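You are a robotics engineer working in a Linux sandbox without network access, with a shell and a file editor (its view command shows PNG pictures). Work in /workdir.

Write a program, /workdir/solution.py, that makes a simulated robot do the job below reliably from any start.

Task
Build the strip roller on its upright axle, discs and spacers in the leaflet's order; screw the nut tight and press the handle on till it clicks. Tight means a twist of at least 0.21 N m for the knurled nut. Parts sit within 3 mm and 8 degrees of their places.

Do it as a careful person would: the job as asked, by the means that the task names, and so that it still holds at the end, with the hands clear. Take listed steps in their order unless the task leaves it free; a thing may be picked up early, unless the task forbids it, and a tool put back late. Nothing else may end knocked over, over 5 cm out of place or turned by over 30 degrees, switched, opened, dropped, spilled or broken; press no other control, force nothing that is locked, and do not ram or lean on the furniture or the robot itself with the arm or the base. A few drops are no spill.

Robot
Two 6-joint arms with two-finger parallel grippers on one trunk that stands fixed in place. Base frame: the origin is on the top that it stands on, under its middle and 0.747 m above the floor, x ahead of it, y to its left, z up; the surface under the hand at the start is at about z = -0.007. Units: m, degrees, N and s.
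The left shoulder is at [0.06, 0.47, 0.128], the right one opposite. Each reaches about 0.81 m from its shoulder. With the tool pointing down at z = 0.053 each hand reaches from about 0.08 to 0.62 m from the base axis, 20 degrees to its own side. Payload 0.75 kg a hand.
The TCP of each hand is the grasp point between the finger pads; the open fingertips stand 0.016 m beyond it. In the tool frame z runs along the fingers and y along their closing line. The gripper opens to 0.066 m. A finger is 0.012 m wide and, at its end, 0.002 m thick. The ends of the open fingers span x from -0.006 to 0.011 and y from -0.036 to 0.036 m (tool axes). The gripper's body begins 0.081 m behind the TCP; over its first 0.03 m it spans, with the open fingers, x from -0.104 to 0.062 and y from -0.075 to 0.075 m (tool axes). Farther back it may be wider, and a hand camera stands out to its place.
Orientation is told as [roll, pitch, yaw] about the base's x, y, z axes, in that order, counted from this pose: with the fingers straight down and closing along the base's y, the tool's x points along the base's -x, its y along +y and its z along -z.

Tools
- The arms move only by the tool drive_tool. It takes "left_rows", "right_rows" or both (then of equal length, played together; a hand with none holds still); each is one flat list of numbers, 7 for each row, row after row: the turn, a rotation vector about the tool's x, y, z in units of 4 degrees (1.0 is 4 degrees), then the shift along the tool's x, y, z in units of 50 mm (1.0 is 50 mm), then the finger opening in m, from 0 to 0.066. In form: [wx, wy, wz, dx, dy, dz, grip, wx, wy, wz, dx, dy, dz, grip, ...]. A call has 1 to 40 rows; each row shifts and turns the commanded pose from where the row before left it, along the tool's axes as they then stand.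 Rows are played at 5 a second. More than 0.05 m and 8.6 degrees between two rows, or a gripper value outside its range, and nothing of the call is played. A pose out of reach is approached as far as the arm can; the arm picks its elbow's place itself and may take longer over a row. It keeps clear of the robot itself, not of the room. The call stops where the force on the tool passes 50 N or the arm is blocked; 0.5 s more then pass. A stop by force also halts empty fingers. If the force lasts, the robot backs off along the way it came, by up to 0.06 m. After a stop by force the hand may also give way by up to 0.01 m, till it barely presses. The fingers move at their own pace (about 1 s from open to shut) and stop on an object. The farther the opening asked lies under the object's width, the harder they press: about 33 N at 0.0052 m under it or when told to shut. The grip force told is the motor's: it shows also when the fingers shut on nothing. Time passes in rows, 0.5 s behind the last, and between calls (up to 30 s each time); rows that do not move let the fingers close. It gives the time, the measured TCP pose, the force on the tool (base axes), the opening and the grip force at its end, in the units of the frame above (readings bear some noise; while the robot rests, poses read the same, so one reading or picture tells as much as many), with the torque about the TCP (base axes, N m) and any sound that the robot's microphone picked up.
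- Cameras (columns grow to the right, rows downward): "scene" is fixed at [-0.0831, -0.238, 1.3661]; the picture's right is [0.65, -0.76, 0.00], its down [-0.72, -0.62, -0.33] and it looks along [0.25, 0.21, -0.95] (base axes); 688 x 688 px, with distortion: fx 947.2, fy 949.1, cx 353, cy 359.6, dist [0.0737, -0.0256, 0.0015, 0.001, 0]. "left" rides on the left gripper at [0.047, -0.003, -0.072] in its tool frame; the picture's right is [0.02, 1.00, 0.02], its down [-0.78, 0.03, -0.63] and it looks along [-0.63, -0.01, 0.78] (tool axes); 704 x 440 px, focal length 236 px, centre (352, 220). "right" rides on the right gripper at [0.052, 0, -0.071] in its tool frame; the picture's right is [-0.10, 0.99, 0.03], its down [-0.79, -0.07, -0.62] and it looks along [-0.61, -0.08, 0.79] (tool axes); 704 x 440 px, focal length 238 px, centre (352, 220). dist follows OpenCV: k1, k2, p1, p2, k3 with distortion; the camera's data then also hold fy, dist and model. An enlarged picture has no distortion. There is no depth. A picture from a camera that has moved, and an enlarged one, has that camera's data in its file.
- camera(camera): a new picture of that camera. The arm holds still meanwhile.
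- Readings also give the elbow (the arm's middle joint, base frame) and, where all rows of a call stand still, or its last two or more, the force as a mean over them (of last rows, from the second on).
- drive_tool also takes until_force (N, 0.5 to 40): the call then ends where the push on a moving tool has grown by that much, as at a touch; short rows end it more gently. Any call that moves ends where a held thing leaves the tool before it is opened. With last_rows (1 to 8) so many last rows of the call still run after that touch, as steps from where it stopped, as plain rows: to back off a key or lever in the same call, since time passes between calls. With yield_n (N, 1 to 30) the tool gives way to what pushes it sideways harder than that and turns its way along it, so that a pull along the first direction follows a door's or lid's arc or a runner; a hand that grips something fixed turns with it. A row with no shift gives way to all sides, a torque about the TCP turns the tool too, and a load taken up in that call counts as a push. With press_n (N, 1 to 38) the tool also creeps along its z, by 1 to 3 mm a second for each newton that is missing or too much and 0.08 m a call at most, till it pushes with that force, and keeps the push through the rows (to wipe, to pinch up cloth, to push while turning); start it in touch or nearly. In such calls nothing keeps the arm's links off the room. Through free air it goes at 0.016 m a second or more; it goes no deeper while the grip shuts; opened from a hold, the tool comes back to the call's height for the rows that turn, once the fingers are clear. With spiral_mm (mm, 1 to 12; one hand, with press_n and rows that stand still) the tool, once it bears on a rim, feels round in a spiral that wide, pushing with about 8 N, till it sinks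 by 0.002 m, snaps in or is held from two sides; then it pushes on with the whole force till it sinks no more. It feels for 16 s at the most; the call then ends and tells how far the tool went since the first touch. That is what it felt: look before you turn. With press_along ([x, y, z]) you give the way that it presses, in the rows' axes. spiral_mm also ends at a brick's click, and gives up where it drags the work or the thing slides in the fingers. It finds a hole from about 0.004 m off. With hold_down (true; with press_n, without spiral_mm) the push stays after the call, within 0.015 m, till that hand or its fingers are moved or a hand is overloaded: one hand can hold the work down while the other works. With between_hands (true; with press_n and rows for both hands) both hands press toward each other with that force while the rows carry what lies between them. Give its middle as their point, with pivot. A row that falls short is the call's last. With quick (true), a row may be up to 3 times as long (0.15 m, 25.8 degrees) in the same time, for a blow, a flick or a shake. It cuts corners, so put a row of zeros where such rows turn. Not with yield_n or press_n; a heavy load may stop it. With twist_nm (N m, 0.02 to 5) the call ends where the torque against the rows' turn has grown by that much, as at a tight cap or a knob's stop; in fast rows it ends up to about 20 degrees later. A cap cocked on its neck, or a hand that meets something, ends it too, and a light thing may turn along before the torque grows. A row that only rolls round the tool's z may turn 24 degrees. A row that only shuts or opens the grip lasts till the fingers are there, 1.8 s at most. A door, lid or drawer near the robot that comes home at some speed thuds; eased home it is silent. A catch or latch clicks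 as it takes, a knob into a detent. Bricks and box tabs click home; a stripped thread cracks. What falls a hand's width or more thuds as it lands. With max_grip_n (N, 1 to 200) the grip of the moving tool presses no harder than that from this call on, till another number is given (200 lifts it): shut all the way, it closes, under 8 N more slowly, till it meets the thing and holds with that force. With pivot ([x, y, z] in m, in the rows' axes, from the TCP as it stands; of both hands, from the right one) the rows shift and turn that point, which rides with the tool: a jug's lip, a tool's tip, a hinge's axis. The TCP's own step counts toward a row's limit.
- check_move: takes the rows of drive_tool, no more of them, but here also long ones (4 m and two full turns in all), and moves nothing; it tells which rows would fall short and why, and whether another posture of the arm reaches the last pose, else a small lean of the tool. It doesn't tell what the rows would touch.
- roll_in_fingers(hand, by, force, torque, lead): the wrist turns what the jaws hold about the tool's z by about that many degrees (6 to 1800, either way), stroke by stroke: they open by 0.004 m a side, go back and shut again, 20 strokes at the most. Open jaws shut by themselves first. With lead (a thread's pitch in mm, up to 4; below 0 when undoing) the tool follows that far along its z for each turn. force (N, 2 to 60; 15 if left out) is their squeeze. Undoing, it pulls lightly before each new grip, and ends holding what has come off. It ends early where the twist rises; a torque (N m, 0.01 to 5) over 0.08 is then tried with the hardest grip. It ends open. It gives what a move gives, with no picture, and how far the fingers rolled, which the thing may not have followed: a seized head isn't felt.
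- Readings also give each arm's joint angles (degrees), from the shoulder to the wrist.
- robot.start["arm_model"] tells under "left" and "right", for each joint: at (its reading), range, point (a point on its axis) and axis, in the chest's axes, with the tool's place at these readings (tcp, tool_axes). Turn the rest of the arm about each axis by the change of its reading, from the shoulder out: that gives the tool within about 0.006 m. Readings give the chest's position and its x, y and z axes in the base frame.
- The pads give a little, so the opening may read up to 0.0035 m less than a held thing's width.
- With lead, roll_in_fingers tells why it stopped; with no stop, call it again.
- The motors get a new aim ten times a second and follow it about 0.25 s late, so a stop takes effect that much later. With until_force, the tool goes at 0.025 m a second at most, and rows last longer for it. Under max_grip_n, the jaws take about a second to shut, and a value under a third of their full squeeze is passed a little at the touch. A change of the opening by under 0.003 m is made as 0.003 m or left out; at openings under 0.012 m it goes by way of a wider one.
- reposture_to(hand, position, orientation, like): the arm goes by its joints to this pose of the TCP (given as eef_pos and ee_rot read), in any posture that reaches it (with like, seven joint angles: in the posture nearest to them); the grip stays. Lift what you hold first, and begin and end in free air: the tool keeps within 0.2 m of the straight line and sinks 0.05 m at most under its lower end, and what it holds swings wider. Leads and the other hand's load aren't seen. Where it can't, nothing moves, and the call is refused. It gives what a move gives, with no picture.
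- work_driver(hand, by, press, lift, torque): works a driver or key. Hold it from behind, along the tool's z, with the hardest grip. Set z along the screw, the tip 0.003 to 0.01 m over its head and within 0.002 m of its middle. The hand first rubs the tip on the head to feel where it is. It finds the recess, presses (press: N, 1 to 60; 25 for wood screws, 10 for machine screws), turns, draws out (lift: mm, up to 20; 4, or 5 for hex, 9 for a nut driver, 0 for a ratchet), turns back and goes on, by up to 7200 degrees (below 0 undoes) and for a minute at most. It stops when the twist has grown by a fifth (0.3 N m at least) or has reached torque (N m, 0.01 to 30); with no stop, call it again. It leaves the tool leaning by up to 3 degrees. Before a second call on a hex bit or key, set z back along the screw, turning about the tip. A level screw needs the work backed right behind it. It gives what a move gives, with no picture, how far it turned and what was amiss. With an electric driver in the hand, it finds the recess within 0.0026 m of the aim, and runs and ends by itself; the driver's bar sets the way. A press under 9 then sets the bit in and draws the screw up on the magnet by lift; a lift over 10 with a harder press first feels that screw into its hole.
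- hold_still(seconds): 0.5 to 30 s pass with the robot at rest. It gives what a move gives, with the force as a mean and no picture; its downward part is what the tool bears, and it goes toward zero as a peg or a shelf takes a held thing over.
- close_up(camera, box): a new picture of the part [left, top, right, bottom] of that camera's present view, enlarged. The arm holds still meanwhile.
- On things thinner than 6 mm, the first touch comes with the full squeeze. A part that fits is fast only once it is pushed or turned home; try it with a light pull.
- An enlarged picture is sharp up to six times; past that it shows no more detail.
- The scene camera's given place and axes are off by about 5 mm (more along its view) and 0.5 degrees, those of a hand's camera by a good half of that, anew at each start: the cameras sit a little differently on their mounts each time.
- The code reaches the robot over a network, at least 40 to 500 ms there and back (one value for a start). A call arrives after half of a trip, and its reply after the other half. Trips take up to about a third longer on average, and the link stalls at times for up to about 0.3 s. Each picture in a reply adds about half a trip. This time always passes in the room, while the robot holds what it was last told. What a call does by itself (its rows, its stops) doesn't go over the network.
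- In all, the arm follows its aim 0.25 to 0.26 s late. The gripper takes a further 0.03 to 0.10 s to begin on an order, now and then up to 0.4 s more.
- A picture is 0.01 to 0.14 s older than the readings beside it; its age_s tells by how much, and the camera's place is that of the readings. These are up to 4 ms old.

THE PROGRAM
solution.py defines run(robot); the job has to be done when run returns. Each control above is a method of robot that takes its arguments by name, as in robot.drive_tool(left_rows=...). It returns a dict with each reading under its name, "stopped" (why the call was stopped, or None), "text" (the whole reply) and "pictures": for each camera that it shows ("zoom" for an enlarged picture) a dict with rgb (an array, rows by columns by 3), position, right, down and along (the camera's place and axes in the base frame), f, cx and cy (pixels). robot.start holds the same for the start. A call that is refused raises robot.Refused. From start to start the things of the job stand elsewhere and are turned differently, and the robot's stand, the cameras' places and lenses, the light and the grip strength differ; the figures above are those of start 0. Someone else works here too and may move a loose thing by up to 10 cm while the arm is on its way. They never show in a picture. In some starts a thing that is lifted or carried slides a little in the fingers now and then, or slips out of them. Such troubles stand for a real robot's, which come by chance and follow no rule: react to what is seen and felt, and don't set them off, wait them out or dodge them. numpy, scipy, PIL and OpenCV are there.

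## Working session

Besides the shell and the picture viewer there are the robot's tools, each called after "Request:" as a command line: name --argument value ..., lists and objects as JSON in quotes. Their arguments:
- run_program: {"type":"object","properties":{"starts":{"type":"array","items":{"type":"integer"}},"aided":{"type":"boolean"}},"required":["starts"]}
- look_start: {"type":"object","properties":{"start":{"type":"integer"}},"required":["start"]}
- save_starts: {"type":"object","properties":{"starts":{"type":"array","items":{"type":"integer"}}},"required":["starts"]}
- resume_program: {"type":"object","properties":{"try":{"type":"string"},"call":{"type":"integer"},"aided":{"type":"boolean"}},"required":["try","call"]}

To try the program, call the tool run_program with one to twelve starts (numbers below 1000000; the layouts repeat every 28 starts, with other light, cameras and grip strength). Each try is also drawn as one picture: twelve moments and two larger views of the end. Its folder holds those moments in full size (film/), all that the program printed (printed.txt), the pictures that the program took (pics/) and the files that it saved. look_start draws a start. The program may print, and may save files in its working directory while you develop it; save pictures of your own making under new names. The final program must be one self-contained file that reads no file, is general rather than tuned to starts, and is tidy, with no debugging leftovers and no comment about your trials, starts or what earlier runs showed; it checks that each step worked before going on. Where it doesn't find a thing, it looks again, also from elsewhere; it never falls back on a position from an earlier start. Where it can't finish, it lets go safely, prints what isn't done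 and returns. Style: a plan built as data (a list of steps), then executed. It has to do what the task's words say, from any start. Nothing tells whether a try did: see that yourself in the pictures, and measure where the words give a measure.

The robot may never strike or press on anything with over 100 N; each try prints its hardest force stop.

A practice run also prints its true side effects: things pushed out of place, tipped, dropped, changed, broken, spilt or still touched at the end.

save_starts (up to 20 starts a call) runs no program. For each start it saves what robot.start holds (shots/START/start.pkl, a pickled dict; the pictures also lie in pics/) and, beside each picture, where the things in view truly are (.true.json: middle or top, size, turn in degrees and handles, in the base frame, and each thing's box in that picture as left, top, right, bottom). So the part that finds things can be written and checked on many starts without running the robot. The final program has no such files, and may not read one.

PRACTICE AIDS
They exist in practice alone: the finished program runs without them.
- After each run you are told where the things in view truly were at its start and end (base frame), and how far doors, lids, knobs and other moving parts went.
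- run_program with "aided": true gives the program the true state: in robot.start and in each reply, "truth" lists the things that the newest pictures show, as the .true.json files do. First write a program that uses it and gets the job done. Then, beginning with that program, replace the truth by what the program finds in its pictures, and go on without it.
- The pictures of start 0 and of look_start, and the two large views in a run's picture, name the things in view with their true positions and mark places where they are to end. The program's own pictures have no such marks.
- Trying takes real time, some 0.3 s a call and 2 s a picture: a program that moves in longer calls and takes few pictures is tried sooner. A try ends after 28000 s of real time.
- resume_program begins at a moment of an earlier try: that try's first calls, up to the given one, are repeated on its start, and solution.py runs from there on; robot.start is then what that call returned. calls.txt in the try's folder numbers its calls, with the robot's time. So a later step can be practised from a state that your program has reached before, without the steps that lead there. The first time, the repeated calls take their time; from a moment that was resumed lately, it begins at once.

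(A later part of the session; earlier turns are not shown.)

```bash
cd /workdir && ls && cat build.sh && cat src/p1_kinematics.py
```

```text
build.sh
ds.py
fit1.py
lib0.py
mont.py
pics
pnp0.py
pnp1.py
runs
shots
sol.py
solution.py
src
start0
t1.py
t2.py
t3.py
tr.py
v
#!/bin/sh
cd /workdir && cat src/p*.py > sol.py && cat sol.py $1 > solution.py
"""Builds the strip roller on its upright axle.

The arms' readings are off by millimetres and degrees, so the program first maps the table and
calibrates both arms against that map with their own cameras. It then reads the leaflet, writes
the job down as a list of steps, and carries them out, checking each one before the next.
"""
import itertools
from dataclasses import dataclass, field
from functools import cached_property

import cv2
import numpy as np
from scipy import ndimage
from scipy.optimize import least_squares, minimize
from scipy.spatial.transform import Rotation

# ----------------------------------------------------------------------------- geometry

X, Y, Z = np.eye(3)
DOWN = np.diag([-1.0, 1.0, -1.0])
DEG = np.pi / 180


class Trouble(Exception):
    """Something did not go as planned."""


def rot(vector):
    return Rotation.from_rotvec(vector).as_matrix()


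def rotvec(matrix):
    return Rotation.from_matrix(matrix).as_rotvec()


def norm(v):
    return np.linalg.norm(v, axis=-1)


def unit(v):
    return v / (norm(v)[..., None] + 1e-12)


def wrap(angle, period=2 * np.pi):
    return (angle + period / 2) % period - period / 2


def angle_between(a, b):
    return np.arctan2(norm(np.cross(a, b)), np.sum(a * b, axis=-1))


def swing(a, b):
    """The shortest rotation that takes direction a to direction b."""
    return rot(unit(np.cross(a, b) + 1e-9 * X) * angle_between(a, b))


def about(axis, angle):
    """Rotations about the coordinate axis 0, 1 or 2, for any array of angles."""
    i, j = (axis + 1) % 3, (axis + 2) % 3
    m = np.zeros(np.shape(angle) + (3, 3))
    m[..., axis, axis] = 1
    m[..., i, i] = m[..., j, j] = np.cos(angle)
    m[..., j, i] = np.sin(angle)
    m[..., i, j] = -m[..., j, i]
    return m


def attitude(yaw, lean):
    """Tool axes with a level closing line and the fingers leaning toward the heading yaw."""
    return about(2, yaw) @ about(1, -np.asarray(lean)) @ DOWN


def heading(angle):
    return np.stack([np.cos(angle), np.sin(angle), np.zeros(np.shape(angle))], axis=-1)


def circle(radius, z=0.0, count=48):
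    return heading(np.linspace(0, 2 * np.pi, count, endpoint=False)) * radius + z * Z


def box_corners(low, high):
    return np.array(list(itertools.product(*zip(low, high))))


# ----------------------------------------------------------------------------- the arms

UPPER_ARM = np.array([0.05955, 0.0, 0.3])
FOREARM = 0.3
HAND = 0.19975
OPEN = 0.066
TIP = np.array([0.0, 0.0, 0.016])
JOINTS = [0, 1, 3, 4, 5, 6]


class Arm:
    """One arm's kinematics, as read and as corrected by the calibration."""

    def __init__(self, name, start):
        model = start["arm_model"][name]
        self.name = name
        self.shoulder = np.add(model["point"][1], np.round(start["chest position"], 3))
        self.side = np.sign(self.shoulder[1])
        mirror = model["axis"][0][2]
        self.signs = np.array([mirror, 1, 1, mirror, 1, mirror])
        self.limits = np.sort(np.radians(model["range"])[JOINTS] * self.signs[:, None], axis=1)
        p, R = self.read_pose(start)
        c, C = picture_pose(start["pictures"][name])
        self.mount = R.T @ (c - p), R.T @ C
        # The errors: joint offsets, shift of the base, turn and shift of the camera on its mount.
        self.spread = np.r_[np.radians([1.5, 1, 1, 4, 3, 4]), [0.006] * 3, [0.3 * DEG] * 3, [0.003] * 3]
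        self.prior, self.errors = np.zeros((2, len(self.spread)))

    def read_pose(self, reply):
        R = Rotation.from_euler("xyz", reply[self.name + "_ee_rot"], degrees=True).as_matrix()
        return np.array(reply[self.name + "_eef_pos"]), R @ DOWN

    def links(self, q):
        """Elbow, wrist, TCP and tool axes for joint angles of any leading shape."""
        q = np.moveaxis(np.asarray(q), -1, 0)
        waist = about(2, q[0])
        fore = waist @ about(1, q[1] + q[2])
        elbow = self.shoulder + waist @ about(1, q[1]) @ UPPER_ARM
        wrist = elbow + FOREARM * fore[..., 2]
        R = fore @ about(2, q[3]) @ about(1, q[4]) @ about(2, q[5])
        return elbow, wrist, wrist + HAND * R[..., 2], R

    def forward(self, q):
        return self.links(q)[2:]

    def inverse(self, p, R):
        """Elbow-up joint angles; not a number where the pose is out of reach."""
        w = p - HAND * R[..., 2] - self.shoulder
        upper, kink = norm(UPPER_ARM), np.arctan2(UPPER_ARM[0], UPPER_ARM[2])
        with np.errstate(invalid="ignore"):
            bend = np.arccos((norm(w) ** 2 - upper ** 2 - FOREARM ** 2) / (2 * upper * FOREARM))
        waist = np.arctan2(w[..., 1], w[..., 0])
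        lift = np.arctan2(norm(w[..., :2]), w[..., 2])
        lift = lift - np.arctan2(FOREARM * np.sin(bend), upper + FOREARM * np.cos(bend))
        W = np.swapaxes(about(2, waist) @ about(1, lift + bend), -1, -2) @ R
        return np.stack([waist, lift - kink, bend + kink,
                         np.arctan2(W[..., 1, 2], W[..., 0, 2]),
                         np.arccos(np.clip(W[..., 2, 2], -1, 1)),
                         np.arctan2(W[..., 2, 1], -W[..., 2, 0])], axis=-1)

    def true_pose(self, q):
        p, R = self.forward(q + self.errors[:6])
        return p + self.errors[6:9], R

    def joints_for(self, p, R):
        """The readings at which the tool truly stands at this pose."""
        return self.inverse(p - self.errors[6:9], R) - self.errors[:6]

    def true_mount(self):
        turn = rot(self.errors[9:12])
        return TIP + turn @ (self.mount[0] + self.errors[12:15] - TIP), turn @ self.mount[1]

    def camera_pose(self, q):
        (p, R), (c, C) = self.true_pose(q), self.true_mount()
        return p + R @ c, R @ C

    def state_of(self, picture):
        c, C = picture_pose(picture)
        R = C @ self.mount[1].T
        return self.inverse(c - R @ self.mount[0], R)


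class SceneCamera:
    """The fixed camera, with the same interface as an arm that carries one."""

    name = "scene"

    def __init__(self, start):
        self.given = picture_pose(start["pictures"]["scene"])
        self.spread = np.r_[[0.5 * DEG] * 3, [0.006] * 3]
        self.prior, self.errors = np.zeros((2, len(self.spread)))

    def camera_pose(self, _state):
        return self.given[0] + self.errors[3:], rot(self.errors[:3]) @ self.given[1]

    def state_of(self, _picture):
        return np.zeros(6)


def picture_pose(picture):
    axes = np.array([picture["right"], picture["down"], picture["along"]], float).T
    return np.array(picture["position"], float), rot(rotvec(axes))
```

```bash
cd /workdir && cat src/p2_vision.py
```

```text
# ----------------------------------------------------------------------------- the kit
# Nominal sizes; the whole kit is larger or smaller by one factor, which is measured.


@dataclass(frozen=True)
class Shape:
    """A part with a bore along its z axis, centred on its middle."""
    radius: float
    height: float
    bore: float
    chamfer: float
    colour: str
    square: bool = False

    @cached_property
    def hull(self):
        half, rings = self.height / 2, []
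        for inset, z in ((self.chamfer, half), (0, half - self.chamfer)):
            ring = circle(self.radius - inset)
            if self.square:
                ring = circle(0.4 * self.radius - inset) @ about(2, 0.01)
                ring += np.sign(ring) * 0.6 * self.radius
            rings += [ring + z * Z, ring - z * Z]
        return np.vstack(rings)


SHAPES = {
    "disc": Shape(0.0273, 0.005, 0.0062, 0.0001, "plain"),
    "narrow spacer": Shape(0.013, 0.012, 0.0058, 0.0005, "orange"),
    "wide spacer": Shape(0.013, 0.024, 0.0058, 0.0005, "green"),
    "collar": Shape(0.016, 0.008, 0.0058, 0.0005, "plain"),
    "nut": Shape(0.0138, 0.011, 0.0045, 0.0005, "yellow"),
    "handle": Shape(0.0125, 0.062, 0.005, 0.0015, "brown", square=True),
}
PEG_SEAT = 0.018

# ----------------------------------------------------------------------------- pictures


class View:
    """A picture, and where its camera stood according to the present calibration."""

    def __init__(self, carrier, picture):
        self.carrier, self.picture, self.key = carrier, picture, object()
        self.state = carrier.state_of(picture)
        self.rgb = np.asarray(picture["rgb"])
        self.f = picture["f"]
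        self.centre = np.array([picture["cx"], picture["cy"]]) - 0.5
        self.size = np.array(self.rgb.shape[1::-1])
        self.white = getattr(carrier, "white", np.ones(3))
        self.update()

    def update(self):
        self.c, self.C = self.carrier.camera_pose(self.state)
        return self

    def local(self, points):
        return (points - self.c) @ self.C

    def project(self, points):
        v = self.local(points)
        return v[..., :2] / np.maximum(v[..., 2:], 1e-3) * self.f + self.centre

    def rays(self, pixels):
        v = (np.asarray(pixels) - self.centre) / self.f
        return unit(np.concatenate([v, np.ones_like(v[..., :1])], axis=-1) @ self.C.T)

    def on_plane(self, pixels, z):
        d = self.rays(pixels)
        return self.c + d * (z - self.c[2]) / np.minimum(d[..., 2:], -1e-3)

    def shows(self, pixels, margin=0):
        return np.all((pixels >= margin) & (pixels <= self.size - 1 - margin), axis=-1)

    def pixel_size(self, point):
        return max(self.local(point)[2], 1e-3) / self.f

    @cached_property
    def tones(self):
        """White-balanced log brightness, red against green, and yellow against blue."""
        image = cv2.GaussianBlur(self.rgb.astype(np.float32), (0, 0), 0.7) / self.white
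        r, g, b = np.moveaxis(np.log(image + 10), -1, 0)
        return np.dstack([(r + g + b) / 3, r - g, (r + g) / 2 - b]).astype(np.float32)

    def sample(self, pixels):
        grid = np.asarray(pixels, np.float32).reshape(-1, pixels.shape[-2], 2)
        values = cv2.remap(self.tones, grid, None, cv2.INTER_LINEAR, borderMode=cv2.BORDER_REPLICATE)
        return values.reshape(pixels.shape[:-1] + (3,))


def white_of(views):
    """The colour that a camera gives the grey table top."""
    grid = np.array([[x, y, 0.0] for x in np.arange(0.1, 0.55, 0.015) for y in np.arange(-0.4, 0.4, 0.015)])
    colours = []
    for view in views:
        u = view.project(grid)
        u = u[view.shows(u)].astype(int)
        colours.append(cv2.blur(view.rgb, (5, 5))[u[:, 1], u[:, 0]] + 1.0)
    colours = np.vstack(colours)
    level = colours.mean(axis=1)
    return np.median((colours / level[:, None])[level > 0.6 * np.percentile(level, 85)], axis=0)


def colour_mask(tones, colour):
    red, yellow = tones[..., 1], tones[..., 2]
    strength, hue = np.hypot(red, yellow), np.degrees(np.arctan2(yellow, red))
    if colour == "plain":
        return strength < 0.22
    if colour == "green":
        return (strength > 0.3) & (red < -0.25) & (yellow > 0.35 * red)
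    return (strength > 0.3) & (hue > 15) & (hue < 105)


def blobs(view, colour):
    """Connected patches of one colour family, each as an array of pixels."""
    labels, _ = ndimage.label(colour_mask(view.tones, colour))
    for index, where in enumerate(ndimage.find_objects(labels), 1):
        rows, columns = np.nonzero(labels[where] == index)
        if len(rows) >= 6:
            yield np.c_[columns + where[1].start, rows + where[0].start].astype(float)


# ----------------------------------------------------------------------------- fitting edges

TINTED = np.array([0.35, 1.0, 1.0], np.float32)
NEUTRAL = np.array([1.0, 1.0, 1.0], np.float32)


def outline(view, points, count):
    """Evenly spaced points on the outline of a convex body, with outward picture normals."""
    pixels = view.project(points)
    order = cv2.convexHull(pixels.astype(np.float32), returnPoints=False)[:, 0]
    order = np.r_[order, order[0]]
    steps = np.diff(pixels[order], axis=0)
    along = np.r_[0, np.cumsum(norm(steps) + 1e-9)]
    at = (np.arange(count) + 0.5) / count * along[-1]
    k = np.searchsorted(along, at) - 1
    share = ((at - along[k]) / (along[k + 1] - along[k]))[:, None]
    return (points[order[k]] * (1 - share) + points[order[k + 1]] * share,
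            unit(steps[k][:, ::-1] * [1, -1]))


def segment(view, a, b, count):
    """Points along a straight edge, with their picture normals."""
    points = np.linspace(a, b, count)
    return points, unit((view.project(points + 1e-3 * (b - a)) - view.project(points))[:, ::-1] * [1, -1])


def edge_profiles(view, pixels, normals, reach, weights):
    """Edge strength across each sample, at offsets of up to reach pixels."""
    step = max(0.25, reach / 40)
    half, lag = int(np.ceil(reach / step)), int(np.ceil(1.0 / step))
    offsets = np.arange(-half - lag, half + lag + 1) * step
    line = pixels[:, None] + offsets[None, :, None] * normals[:, None]
    aside = normals[:, None, ::-1] * [1, -1]
    values = sum(view.sample(line + k * aside) for k in (-1, 0, 1)) / 3 * weights
    return offsets[lag:-lag], norm(values[:, 2 * lag:] - values[:, :-2 * lag])


def find_edges(view, pixels, normals, reach, weights):
    """The most likely edge across each sample, and how far it can be trusted (0 to 1)."""
    offsets, strength = edge_profiles(view, pixels, normals, reach, weights)
    middle = strength[:, 1:-1]
    peaks = middle * (middle >= strength[:, :-2]) * (middle >= strength[:, 2:])
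    k = np.argmax(peaks * np.exp(-(offsets[1:-1] / reach) ** 2), axis=1)
    rows = np.arange(len(k))
    before, at, after = strength[rows, k], strength[rows, k + 1], strength[rows, k + 2]
    nudge = np.clip(0.5 * (after - before) / np.maximum(2 * at - before - after, 1e-6), -1, 1)
    found = pixels + (offsets[k + 1] + nudge * (offsets[1] - offsets[0]))[:, None] * normals
    return found, np.clip(peaks[rows, k] / 0.05 - 0.5, 0, 1) * view.shows(found, 2)


def fit_edges(views, model, spread, reach, weights=NEUTRAL):
    """Adjusts a few parameters from zero till the model's edges lie on the pictures' edges.

    model(view, x) gives a function from parameters to sample points, and the samples' normals.
    Returns the parameters and the share of the samples in view that found their edge.
    """
    spread = np.asarray(spread, float)
    x, support = np.zeros(len(spread)), 0.0
    for span in np.geomspace(reach, min(reach, 0.0005), 4).repeat(2):
        rows, gaps, trust, tolerance, shown = [], [], [], [], 0
        for view in views:
            place, normals = model(view, x)
            points = place(x)
            pixels, size = view.project(points), view.pixel_size(points.mean(axis=0))
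            found, good = find_edges(view, pixels, normals, max(span / size, 2.0), weights)
            moves = [view.project(place(x + 0.01 * d)) - pixels for d in np.diag(spread)]
            rows.append(100 * np.sum(np.array(moves) * normals, axis=2).T)
            gaps.append(np.sum((found - pixels) * normals, axis=1))
            trust.append(good)
            tolerance.append(np.full(len(good), max(0.4 * span / size, 0.6)))
            shown += view.shows(pixels, 2).sum()
        J, gap, trust, tolerance = np.vstack(rows), *map(np.concatenate, (gaps, trust, tolerance))
        step = np.zeros(len(x))
        for _ in range(6):
            w = trust / (tolerance ** 2 + (gap - J @ step) ** 2)
            step = np.linalg.solve(J.T * w @ J + np.eye(len(x)), J.T @ (w * gap) - x / spread)
        x = x + step * spread
        support = np.sum(trust * (np.abs(gap - J @ step) < 1.5 * tolerance)) / max(shown, 0.6 * len(gap))
    return x, support


def fit_part(views, kind, scale, p, R, reach, shifts=np.eye(3) * 0.02, turns=()):
    """Fits a part's outline, free to shift along and turn about the given vectors."""
    shape = SHAPES[kind]
    shifts, turns = np.reshape(shifts, (-1, 3)), np.reshape(turns, (-1, 3))

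    def pose(x):
        return p + x[:len(shifts)] @ shifts, rot(x[len(shifts):] @ turns) @ R

    def model(view, x):
        c, C = pose(x)
        points, normals = outline(view, scale * shape.hull @ C.T + c, 101)
        body = (points - c) @ C

        def place(y):
            c, C = pose(y)
            return body @ C.T + c
        return place, normals

    weights = NEUTRAL if shape.colour == "plain" else TINTED
    x, support = fit_edges(views, model, np.ones(len(shifts) + len(turns)), reach, weights)
    return *pose(x), support


# ----------------------------------------------------------------------------- finding parts

TABLE_LOW, TABLE_HIGH = np.array([-0.06, -0.55]), np.array([0.72, 0.68])


def on_table(point):
    return np.all((point[..., :2] > TABLE_LOW) & (point[..., :2] < TABLE_HIGH), axis=-1)


def ring_candidates(view, wanted):
    """Places where two concentric circles show, for each wanted (kind, scale, top height)."""
    cell = 0.001
    xs, ys = (np.arange(a, b, cell, dtype=np.float32) for a, b in zip(TABLE_LOW, TABLE_HIGH))
    coarse = view.shows(view.project(np.dstack(np.meshgrid(xs[::10], ys[::10], 0.0, indexing="ij"))))
    if coarse.sum() < 20:
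        return
    xs, ys = (v[10 * k.min():10 * k.max() + 10] for v, k in zip((xs, ys), np.nonzero(coarse)))
    pixels = view.project(np.dstack(np.meshgrid(xs, ys, 0.0, indexing="ij")))
    image = cv2.GaussianBlur(view.sample(pixels)[..., 0], (0, 0), 0.6)
    gx, gy = np.gradient(image)
    weight = view.shows(pixels, 2) / (gx ** 2 + gy ** 2 + 0.012 ** 2)
    for kind, scale, top in wanted:
        shape = SHAPES[kind]
        grow = scale * view.c[2] / (view.c[2] - top) / cell
        half = int(shape.radius * grow) + 4
        i, j = np.mgrid[-half:half + 1, -half:half + 1]
        bands = [np.exp(-0.5 * ((np.hypot(i, j) - r * grow) / 0.7) ** 2) for r in (shape.radius, shape.bore)]
        kernel = sum(b / b.sum() for b in bands) / 2 * np.exp(2j * np.arctan2(j, i))
        score = (cv2.filter2D((gx ** 2 - gy ** 2) * weight, -1, kernel.real)
                 + cv2.filter2D(2 * gx * gy * weight, -1, kernel.imag))
        for a, b in np.argwhere((score > 0.42) & (score == cv2.dilate(score, np.ones((21, 21))))):
            yield kind, scale, view.on_plane(pixels[a, b], top) - scale * shape.height / 2 * Z, score[a, b]


def yellowness(tones):
    """0 for red, 1 for yellow, whatever the brightness."""
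    red, blue = np.exp(tones[..., 1]), np.exp(tones[..., 1] / 2 - tones[..., 2])
    return (1 - blue) / np.maximum(red - blue, 1e-3)


def face_tones(view, kind, scale, p, R=np.eye(3)):
    shape = SHAPES[kind]
    ring = circle((shape.radius + shape.bore) / 2, shape.height / 2, 24)
    return view.sample(view.project(scale * ring @ R.T + p))


def has_colour(view, kind, scale, p, R=np.eye(3)):
    """Whether the part's top face is evenly of its colour, and its bore stands out from it."""
    shape = SHAPES[kind]
    face = face_tones(view, kind, scale, p, R)
    middle = np.median(face, axis=0)
    inside = np.vstack([circle(k * shape.bore, shape.height / 2, 12) for k in (0.3, 0.7)])
    bore = view.sample(view.project(scale * inside @ R.T + p))
    uneven, contrast = (np.percentile(norm(t - middle), 75) for t in (face, bore))
    return colour_mask(face, shape.colour).mean() > 0.8 and uneven < 0.15 and contrast > max(0.06, 1.5 * uneven)


def align_to_blobs(view, marks, doubt):
    """Pairs known coloured places with patches in a picture whose camera may be turned by doubt.

    marks holds (point, colour, area in square metres); the result maps their indices to rays.
    """
    seen = [(colour, b) for colour in ("orange", "green") for b in blobs(view, colour)]
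    if len(seen) < 2 or len(marks) < 2:
        return {}
    rays = view.rays([b.mean(axis=0) for _, b in seen])
    solid = np.array([len(b) for _, b in seen]) * (rays @ view.C[:, 2]) ** 3 / view.f ** 2
    offsets = np.array([m[0] for m in marks]) - view.c
    aims = unit(offsets)
    ratio = solid * (norm(offsets) ** 2 / [m[2] for m in marks])[:, None]
    alike = np.array([[(m[1] == "green") == (c == "green") for c, _ in seen] for m in marks])
    alike &= (ratio > 0.35) & (ratio < 2.2) & (aims @ rays.T > np.cos(3 * doubt))
    best, best_score = {}, 0.0
    for (i, a), (j, b) in itertools.combinations(np.argwhere(alike), 2):
        apart = norm(aims[i] - aims[j])
        if apart < 0.1 or abs(apart - norm(rays[a] - rays[b])) > 0.03:
            continue
        turn = Rotation.align_vectors(rays[[a, b]], aims[[i, j]])[0]
        miss = np.where(alike, norm(turn.apply(aims)[:, None] - rays), 1.0)
        score = np.exp(-(miss.min(axis=1) / 0.025) ** 2).sum() - 0.2 * (turn.magnitude() / doubt) ** 2
        if score > best_score:
            best = {k: rays[row.argmin()] for k, row in enumerate(miss) if row.min() < 0.03}
            best_score = score
    return best


# The straight pieces of a fingertip's outline, as (x, z) on the plane of its inner face.
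FINGER_OUTLINE = np.array([[[-0.0050, 0.016], [0.0040, 0.016]],
                           [[-0.00565, 0.015], [-0.0090, -0.007]],
                           [[0.0064, 0.012], [0.0121, -0.007]]])


def camera_shift(arm, views):
    """How far the hand's camera sits from its given place, judged by the open fingertips."""
    view = View(arm, dict(views[0].picture, rgb=np.mean([v.rgb for v in views], axis=0)))
    view.c, view.C = arm.mount
    edges = [np.insert(piece, 1, side * OPEN / 2, axis=1) for side in (-1, 1) for piece in FINGER_OUTLINE]
    points, normals = map(np.vstack, zip(*(segment(view, a, b, 16) for a, b in edges)))
    inward = np.repeat(np.tile([-Z, X, -X], (2, 1)), 16, axis=0) * 0.0015
    shifts = np.array(list(itertools.product(np.arange(-0.012, 0.0121, 0.001), np.arange(-0.01, 0.0101, 0.0005),
                                             np.arange(-0.012, 0.0121, 0.001))))
    outside, inside = (view.sample(view.project(points + k * inward - shifts[:, None]))[..., 0] for k in (-1, 1))
    rough = shifts[np.argmax(np.minimum(outside - inside, 0.6).sum(axis=1))]
    fine, support = fit_edges([view], lambda *_: (lambda x: points - rough - x, normals), [0.003] * 3, 0.001)
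    return rough + fine, support
```

```bash
cd /workdir && cat src/p3_map.py; cat t2.py; cat ds.py; cat tr.py; cat mont.py
```

```text
# ----------------------------------------------------------------------------- map and calibration

@dataclass(eq=False)
class Part:
    """A part at rest in one place; once it moves it becomes a new one."""
    kind: str
    p: np.ndarray
    R: np.ndarray = field(default_factory=lambda: np.eye(3))
    on_peg: bool = False
    there: bool = True
    hues: list = field(default_factory=list)

    @property
    def upright(self):
        return self.R[2, 2] > 0.7


class Map:
    """The parts on the table and the cameras' errors, adjusted together to all sightings."""

    def __init__(self, carriers):
        self.carriers = carriers
        self.parts, self.sightings = [], {}
        self.table, self.scale, self.scale_doubt = -0.005, 1.0, 0.1

    def loose(self, kind=None):
        return [part for part in self.parts if part.there and kind in (None, part.kind)]

    def rest_height(self, kind, on_peg=False):
        return self.table + self.scale * (SHAPES[kind].height / 2 + PEG_SEAT * on_peg)

    def times_seen(self, part):
        return sum(key[1] is part for key in self.sightings)

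    def measure(self, view, kind, guess, reach):
        """Where an upright part lies by its outline alone, or None if it is not there."""
        if not view.shows(view.project(guess), 4) or view.pixel_size(guess) > 0.2 * SHAPES[kind].radius:
            return None
        ray = unit(guess - view.c)
        side = unit(np.cross(ray, Z + 1e-3 * X))
        depth = norm(guess - view.c) * self.scale_doubt + reach
        shifts = [2 * reach * side, 2 * reach * np.cross(ray, side), depth * ray]
        p, _, support = fit_part([view], kind, self.scale, guess, np.eye(3), reach, shifts)
        if support > 0.72 and abs((p - guess) @ ray) < 1.5 * depth and has_colour(view, kind, self.scale, p):
            return p
        return None

    def record(self, view, part, p):
        v = view.local(p)
        blur = view.pixel_size(p)
        doubts = np.hypot(0.25 * blur, 0.00025) / norm(v), np.hypot(0.5 * blur, 0.0001) / SHAPES[part.kind].radius
        self.sightings[view.key, part] = (view.carrier, np.r_[view.state, v / self.scale, doubts])
        part.hues.append(np.median(yellowness(face_tones(view, part.kind, self.scale, p))))

    def resight(self, view, reach=0.004):
        """Records every known part that the picture shows where it is expected."""
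        for part in self.loose():
            p = self.measure(view, part.kind, part.p, reach) if part.upright else None
            if p is not None:
                self.record(view, part, p)

    def lock_on(self, view, doubt, least):
        """Records known parts in a picture from a camera that is not calibrated yet."""
        parts = [part for part in self.loose() if part.kind != "collar" and part.upright]
        marks = [(part.p + 0.004 * Z, "orange", 7e-5) if part.kind == "disc"
                 else (part.p, SHAPES[part.kind].colour, 6e-4) for part in parts]
        pairs = align_to_blobs(view, marks, doubt)
        for k, ray in pairs.items() if len(pairs) >= least else ():
            guess = view.c + ray * norm(marks[k][0] - view.c) + parts[k].p - marks[k][0]
            p = self.measure(view, parts[k].kind, guess, 0.004)
            if p is not None:
                self.record(view, parts[k], p)

    def discover(self, view, kinds=None):
        """Finds upright parts anywhere in a picture, and adds or confirms them."""
        scales = [self.scale] if self.scale_doubt < 0.05 else [0.95, 1.0, 1.05]
        places = [(kind, False) for kind in ("narrow spacer", "wide spacer", "collar", "nut", "disc")]
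        places = [place for place in places + [("disc", True)] if kinds is None or place[0] in kinds]
        wanted = [(kind, s, self.rest_height(kind, peg) + SHAPES[kind].height / 2)
                  for kind, peg in places for s in (scales if peg else [self.scale])]
        found = []
        for kind, s, guess, _ in sorted(ring_candidates(view, wanted), key=lambda c: -c[3]):
            steep = unit(view.c - guess)[2] > 0.4
            if not steep or any(norm(guess - part.p) < 0.02 for part in found) or not has_colour(view, kind, s, guess):
                continue
            hue = np.median(yellowness(face_tones(view, kind, s, guess)))
            if kind in ("nut", "narrow spacer") and (hue > 0.53) != (kind == "nut"):
                continue
            peg = guess[2] > self.rest_height(kind) + PEG_SEAT / 2
            if kind == "disc" and peg != has_peg(view, guess):
                continue
            p = self.measure(view, kind, guess, 0.002)
            if p is None:
                continue
            place = view.on_plane(view.project(p), self.rest_height(kind, peg))
            known = [part for part in self.loose(kind) if part.upright and norm(part.p - place) < 0.015]
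            part = known[0] if known else Part(kind, place, on_peg=peg)
            if not known:
                self.parts.append(part)
            self.record(view, part, p)
            found.append(part)
        return found

    def adjust(self):
        """Solves for the cameras' errors, the table's height, the kit's size and the places."""
        parts = [part for part in self.parts if self.times_seen(part)]
        if not parts:
            return
        index = {part: k for k, part in enumerate(parts)}
        lifts = np.array([SHAPES[part.kind].height / 2 + PEG_SEAT * part.on_peg for part in parts])
        groups = []
        for carrier in self.carriers:
            own = [(index[part], row) for (_, part), (c, row) in self.sightings.items() if c is carrier]
            if own:
                groups.append((carrier, *map(np.array, zip(*own))))
        cuts = np.cumsum([len(c.spread) for c in self.carriers])
        spread = np.concatenate([c.spread for c in self.carriers] + [[0.01, 0.05], np.full(2 * len(parts), 0.05)])
        prior = np.concatenate([c.prior for c in self.carriers] + [[-0.005, 1.0]] + [part.p[:2] for part in parts])

        def misses(x):
            *errors, rest = np.split(prior + x * spread, cuts)
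            for carrier, values in zip(self.carriers, errors):
                carrier.errors = values
            self.table, self.scale = rest[:2]
            places = np.c_[rest[2:].reshape(-1, 2), self.table + self.scale * lifts]
            out = []
            for carrier, which, rows in groups:
                c, C = carrier.camera_pose(rows[:, :6])
                v, seen = ((places[which] - c)[:, None] @ C)[:, 0], rows[:, 6:9] * self.scale
                out.append(np.c_[(unit(v) - unit(seen)) / rows[:, 9:10], np.log(norm(v) / norm(seen)) / rows[:, 10]])
            return np.vstack(out), places

        x = np.concatenate([c.errors for c in self.carriers] + [[self.table, self.scale], prior[cuts[-1] + 2:]])
        x = (x - prior) / spread
        for _ in range(12):
            miss = misses(x)[0]
            J = np.array([(misses(x + 1e-4 * d)[0] - miss).ravel() for d in np.eye(len(x))]).T * 1e4
            usual = np.concatenate([np.full(len(m), max(2.0, np.median(norm(m))))
                                    for m in np.split(miss, np.cumsum([len(g[1]) for g in groups])[:-1])])
            w = np.repeat(1 / (1 + (norm(miss) / usual) ** 2), 4)
            step = np.linalg.solve(J.T * w @ J + np.eye(len(x)), -J.T @ (w * miss.ravel()) - x)
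            x = x + step
            if np.abs(step).max() < 0.005:
                break
        self.misses, places = misses(x)
        for part, p in zip(parts, places):
            part.p = p


def has_peg(view, p):
    spots = np.vstack([circle(0.002, z, 8) for z in (0.002, 0.005)]) + p
    return colour_mask(view.sample(view.project(spots)) * 1.5, "orange").mean() > 0.4

from sol import *
from ds import *
import time,sys,collections
def build(s,verbose=True):
    st,log=load(s); T=tru(s)
    C={'scene':SceneCamera(st),'left':Arm('left',st),'right':Arm('right',st)}
    for n,c in C.items(): c.white=white_of([View(c,x) for m,box,x,r in log if m==n and (box or n!='scene')])
    V={n:[View(c,x) for m,box,x,r in log if m==n and (box or n!='scene')] for n,c in C.items()}
    M=Map(list(C.values())); t=time.time(); o=[]
    for v in V['scene']: M.discover(v)
    M.adjust(); o.append(len(M.parts))
    for h in('left','right'):
        for d,l in((5*DEG,4),(1.5*DEG,3)):
            for v in V[h]: M.lock_on(v.update(),d,l)
            M.adjust(); o.append(len(M.sightings))
        M.scale_doubt=0.04
        for v in V[h]: M.discover(v.update()); M.resight(v)
        M.adjust(); o.append(len(M.sightings))
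    if not verbose: return st,C,V,M
    print(s,o,'%.1fs'%(time.time()-t),'scale %.3f table %.4f'%(M.scale,M.table),[t['size'][0] for k,p,t in T if k=='disc'][0],T[0][2]['foot_top_z'][0],'miss',np.percentile(norm(M.misses[:,:3]),[50,90,99]),np.percentile(M.misses[:,3],[10,50,90]))
    pr=[(p,min(M.loose(k),key=lambda a:norm(a.p-p))) for k,p,_ in T if M.loose(k)]
    pr=[(p,a) for p,a in pr if norm(p-a.p)<0.03]
    A=np.array([p for p,a in pr]);B=np.array([a.p for p,a in pr]); R=Rotation.align_vectors(A-A.mean(0),B-B.mean(0))[0]
    e=R.apply(B-B.mean(0))-A+A.mean(0)
    print('   matched',len(pr),'of',len(T),'rms',e.std(0)*1e3,'size %.4f'%(norm(B-B.mean(0)).sum()/norm(A-A.mean(0)).sum()),'seen',[M.times_seen(a) for p,a in pr],'extra',[(a.kind,a.p.round(2).tolist(),M.times_seen(a)) for a in M.parts if a not in [b for p,b in pr]])
    for h in('left','right'): print('   ',np.degrees(C[h].errors[:6]),C[h].errors[6:9]*1e3,np.degrees(C[h].errors[9:12]),C[h].errors[12:]*1e3)
    return st,C,V,M
if __name__=='__main__':
  for s in map(int,sys.argv[1:]): build(s)
import pickle,cv2,numpy as np
from tr import truth
from mont import mont
np.set_printoptions(precision=2,suppress=True,linewidth=200)
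NM={'end collar':'collar','fluted disc':'disc','knurled nut':'nut','roller handle':'handle'}
def load(s,run='008'):
    st,log=pickle.load(open(f'runs/{run}_start{s}/log.pkl','rb'))
    for c,box,x,r in log: x['rgb']=cv2.imdecode(x['rgb'],1)
    return st,log
def tru(s): return [(NM.get(t['name'],t['name']),np.array(t['centre']),t) for t in truth(s%28)]
import json,glob,collections,pickle,numpy as np
def truth(i):
    T={}
    for f in glob.glob(f'shots/{i}/pics/*.true.json'):
        for t in json.load(open(f))['things']:
            T[(t['name'],tuple(t.get('centre',t.get('top',[]))))]=t
    return list(T.values())
if __name__=='__main__':
    A=collections.defaultdict(list)
    for i in range(28):
        T=truth(i)
        s=pickle.load(open(f'shots/{i}/start.pkl','rb'))
        print(i,dict(collections.Counter(t['name'][:6] for t in T)), s['pictures']['scene']['position'].round(2), round(s['pictures']['scene']['f']))
        for t in T: A[t['name']].append(t)
    for n,L in A.items():
        c=np.array([t['centre'] for t in L]); z=np.array([t['size'] for t in L])
        print(n,len(L),c.min(0),c.max(0),z.min(0),z.max(0),set(t['tilt'] for t in L), set(k for t in L for k in t))
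import sys, cv2, numpy as np
def mont(ims, cols, out, scale=1.0, labels=None):
    ims=[cv2.imread(i) if isinstance(i,str) else i for i in ims]
    ims=[cv2.resize(i,None,fx=scale,fy=scale,interpolation=cv2.INTER_AREA if scale<1 else cv2.INTER_CUBIC) if scale!=1 else i.copy() for i in ims]
    h=max(i.shape[0] for i in ims); w=max(i.shape[1] for i in ims)
    rows=(len(ims)+cols-1)//cols
    M=np.zeros((rows*h,cols*w,3),np.uint8)
    for k,i in enumerate(ims):
        if i.ndim==2: i=cv2.cvtColor(i,cv2.COLOR_GRAY2BGR)
        i=np.ascontiguousarray(i)
        if labels: cv2.putText(i,str(labels[k]),(4,16),0,0.55,(0,255,255),2)
        M[k//cols*h:k//cols*h+i.shape[0],k%cols*w:k%cols*w+i.shape[1]]=i
    cv2.imwrite(out,M)
if __name__=='__main__':
    mont(sys.argv[4:],int(sys.argv[2]),sys.argv[1],float(sys.argv[3]),[s.split('/')[-1][:-4] for s in sys.argv[4:]])
```

View /workdir/start0/pics/000_scene.png

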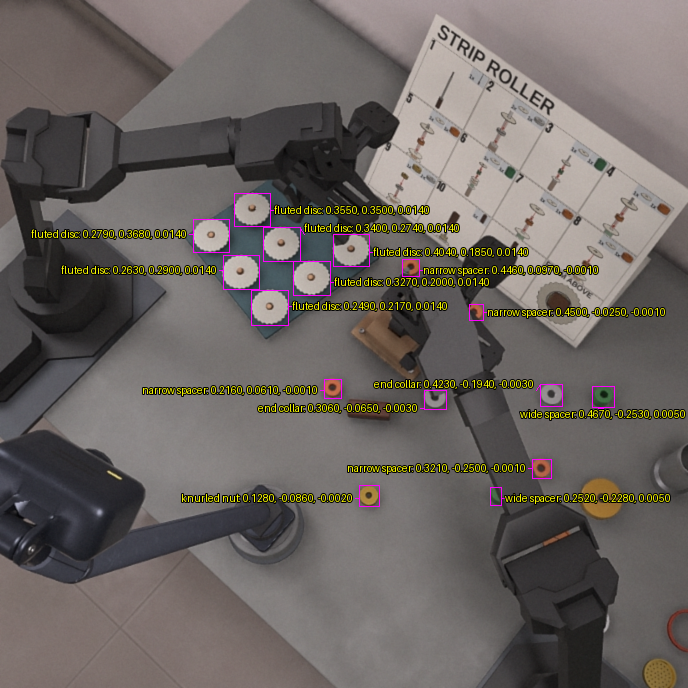

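```bash
cd /workdir && ls runs runs/008_start29 runs/008_start29/pics | head -120; cat shots/0/pics/*scene*.true.json | head -c 3000; ls v
```

```text
runs:
003_start2
004_start2
005_start0
006_start0
006_start5
007_start28
008_start28
008_start29
008_start30
008_start32
008_start33
008_start36
008_start40
008_start41
008_start45
008_start55

runs/008_start29:
calls.txt
film
film.png
log.pkl
pics
printed.txt
solution.py

runs/008_start29/pics:
000_left.json
000_left.png
000_right.json
000_right.png
000_scene.json
000_scene.png
003_scene.json
003_scene.png
004_zoom.json
004_zoom.png
005_zoom.json
005_zoom.png
006_zoom.json
006_zoom.png
007_zoom.json
007_zoom.png
008_zoom.json
008_zoom.png
009_zoom.json
009_zoom.png
010_zoom.json
010_zoom.png
011_zoom.json
011_zoom.png
012_zoom.json
012_zoom.png
015_left.json
015_left.png
016_zoom.json
016_zoom.png
019_left.json
019_left.png
020_zoom.json
020_zoom.png
023_left.json
023_left.png
024_zoom.json
024_zoom.png
026_left.json
026_left.png
027_zoom.json
027_zoom.png
029_zoom.json
029_zoom.png
032_left.json
032_left.png
033_zoom.json
033_zoom.png
036_left.json
036_left.png
037_zoom.json
037_zoom.png
041_right.json
041_right.png
042_zoom.json
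042_zoom.png
045_right.json
045_right.png
046_zoom.json
046_zoom.png
049_right.json
049_right.png
050_zoom.json
050_zoom.png
052_right.json
052_right.png
053_zoom.json
053_zoom.png
055_zoom.json
055_zoom.png
058_right.json
058_right.png
059_zoom.json
059_zoom.png
062_right.json
062_right.png
063_zoom.json
063_zoom.png
{"time_s": 0.0, "things": [{"name": "end collar", "centre": [0.306, -0.065, -0.003], "size": [0.033, 0.033, 0.008], "yaw": 25.0, "tilt": 0, "foot_top_z": [-0.007, 0.001], "box": [424, 390, 446, 409]}, {"name": "fluted disc", "centre": [0.249, 0.217, 0.014], "size": [0.057, 0.057, 0.005], "yaw": 71.0, "tilt": 0, "foot_top_z": [0.011, 0.016], "box": [251, 290, 288, 325]}, {"name": "wide spacer", "centre": [0.467, -0.253, 0.005], "size": [0.026, 0.026, 0.024], "yaw": 122.0, "tilt": 0, "foot_top_z": [-0.007, 0.017], "box": [592, 386, 614, 407]}, {"name": "fluted disc", "centre": [0.263, 0.29, 0.014], "size": [0.057, 0.057, 0.005], "yaw": -88.0, "tilt": 0, "foot_top_z": [0.011, 0.016], "box": [223, 255, 259, 289]}, {"name": "narrow spacer", "centre": [0.446, 0.097, -0.001], "size": [0.026, 0.026, 0.012], "yaw": 154.0, "tilt": 0, "foot_top_z": [-0.007, 0.005], "box": [402, 259, 419, 276]}, {"name": "fluted disc", "centre": [0.279, 0.368, 0.014], "size": [0.057, 0.057, 0.005], "yaw": -89.0, "tilt": 0, "foot_top_z": [0.011, 0.016], "box": [193, 219, 229, 252]}, {"name": "narrow spacer", "centre": [0.45, -0.025, -0.001], "size": [0.026, 0.026, 0.012], "yaw": 50.0, "tilt": 0, "foot_top_z": [-0.007, 0.005], "box": [469, 304, 483, 320]}, {"name": "fluted disc", "centre": [0.327, 0.2, 0.014], "size": [0.057, 0.057, 0.005], "yaw": 87.0, "tilt": 0, "foot_top_z": [0.011, 0.016], "box": [293, 261, 330, 295]}, {"name": "wide spacer", "centre": [0.252, -0.228, 0.005], "size":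 [0.026, 0.026, 0.024], "yaw": -4.0, "tilt": 0, "foot_top_z": [-0.007, 0.017], "box": [490, 487, 501, 505]}, {"name": "fluted disc", "centre": [0.34, 0.274, 0.014], "size": [0.057, 0.057, 0.005], "yaw": 99.0, "tilt": 0, "foot_top_z": [0.011, 0.016], "box": [263, 227, 300, 261]}, {"name": "narrow spacer", "centre": [0.216, 0.061, -0.001], "size": [0.026, 0.026, 0.012], "yaw": -140.0, "tilt": 0, "foot_top_z": [-0.007, 0.005], "box": [324, 379, 341, 398]}, {"name": "fluted disc", "centre": [0.355, 0.35, 0.014], "size": [0.057, 0.057, 0.005], "yaw": -86.0, "tilt": 0, "foot_top_z": [0.011, 0.016], "box": [234, 193, 270, 226]}, {"name": "narrow spacer", "centre": [0.321, -0.25, -0.001], "size": [0.026, 0.026, 0.012], "yaw": -95.0, "tilt": 0, "foot_top_z": [-0.007, 0.005], "box": [532, 459, 551, 478]}, {"name": "fluted disc", "centre": [0.404, 0.185, 0.014], "size": [0.057, 0.057, 0.005], "yaw": 76.0, "tilt": 0, "foot_top_z": [0.011, 0.016], "box": [333, 234, 369, 266]}, {"name": "end collar", "centre": [0.423, -0.194, -0.003], "size": [0.033, 0.033, 0.008], "yaw": 82.0, "tilt": 0, "foot_top_z": [-0.007, 0.001], "box": [540, 384, 562, 406]}, {"name": "knurled nut", "centre": [0.128, -0.086, -0.002], "size": [0.029, 0.029, 0.011], "yaw": 156.0, "tilt": 0, "foot_top_z": [-0.007, 0.004], "box": [359, 485, 379, 506]}]}a.png
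m0.png
m12.png
m18.png
m24.png
m6.png
```

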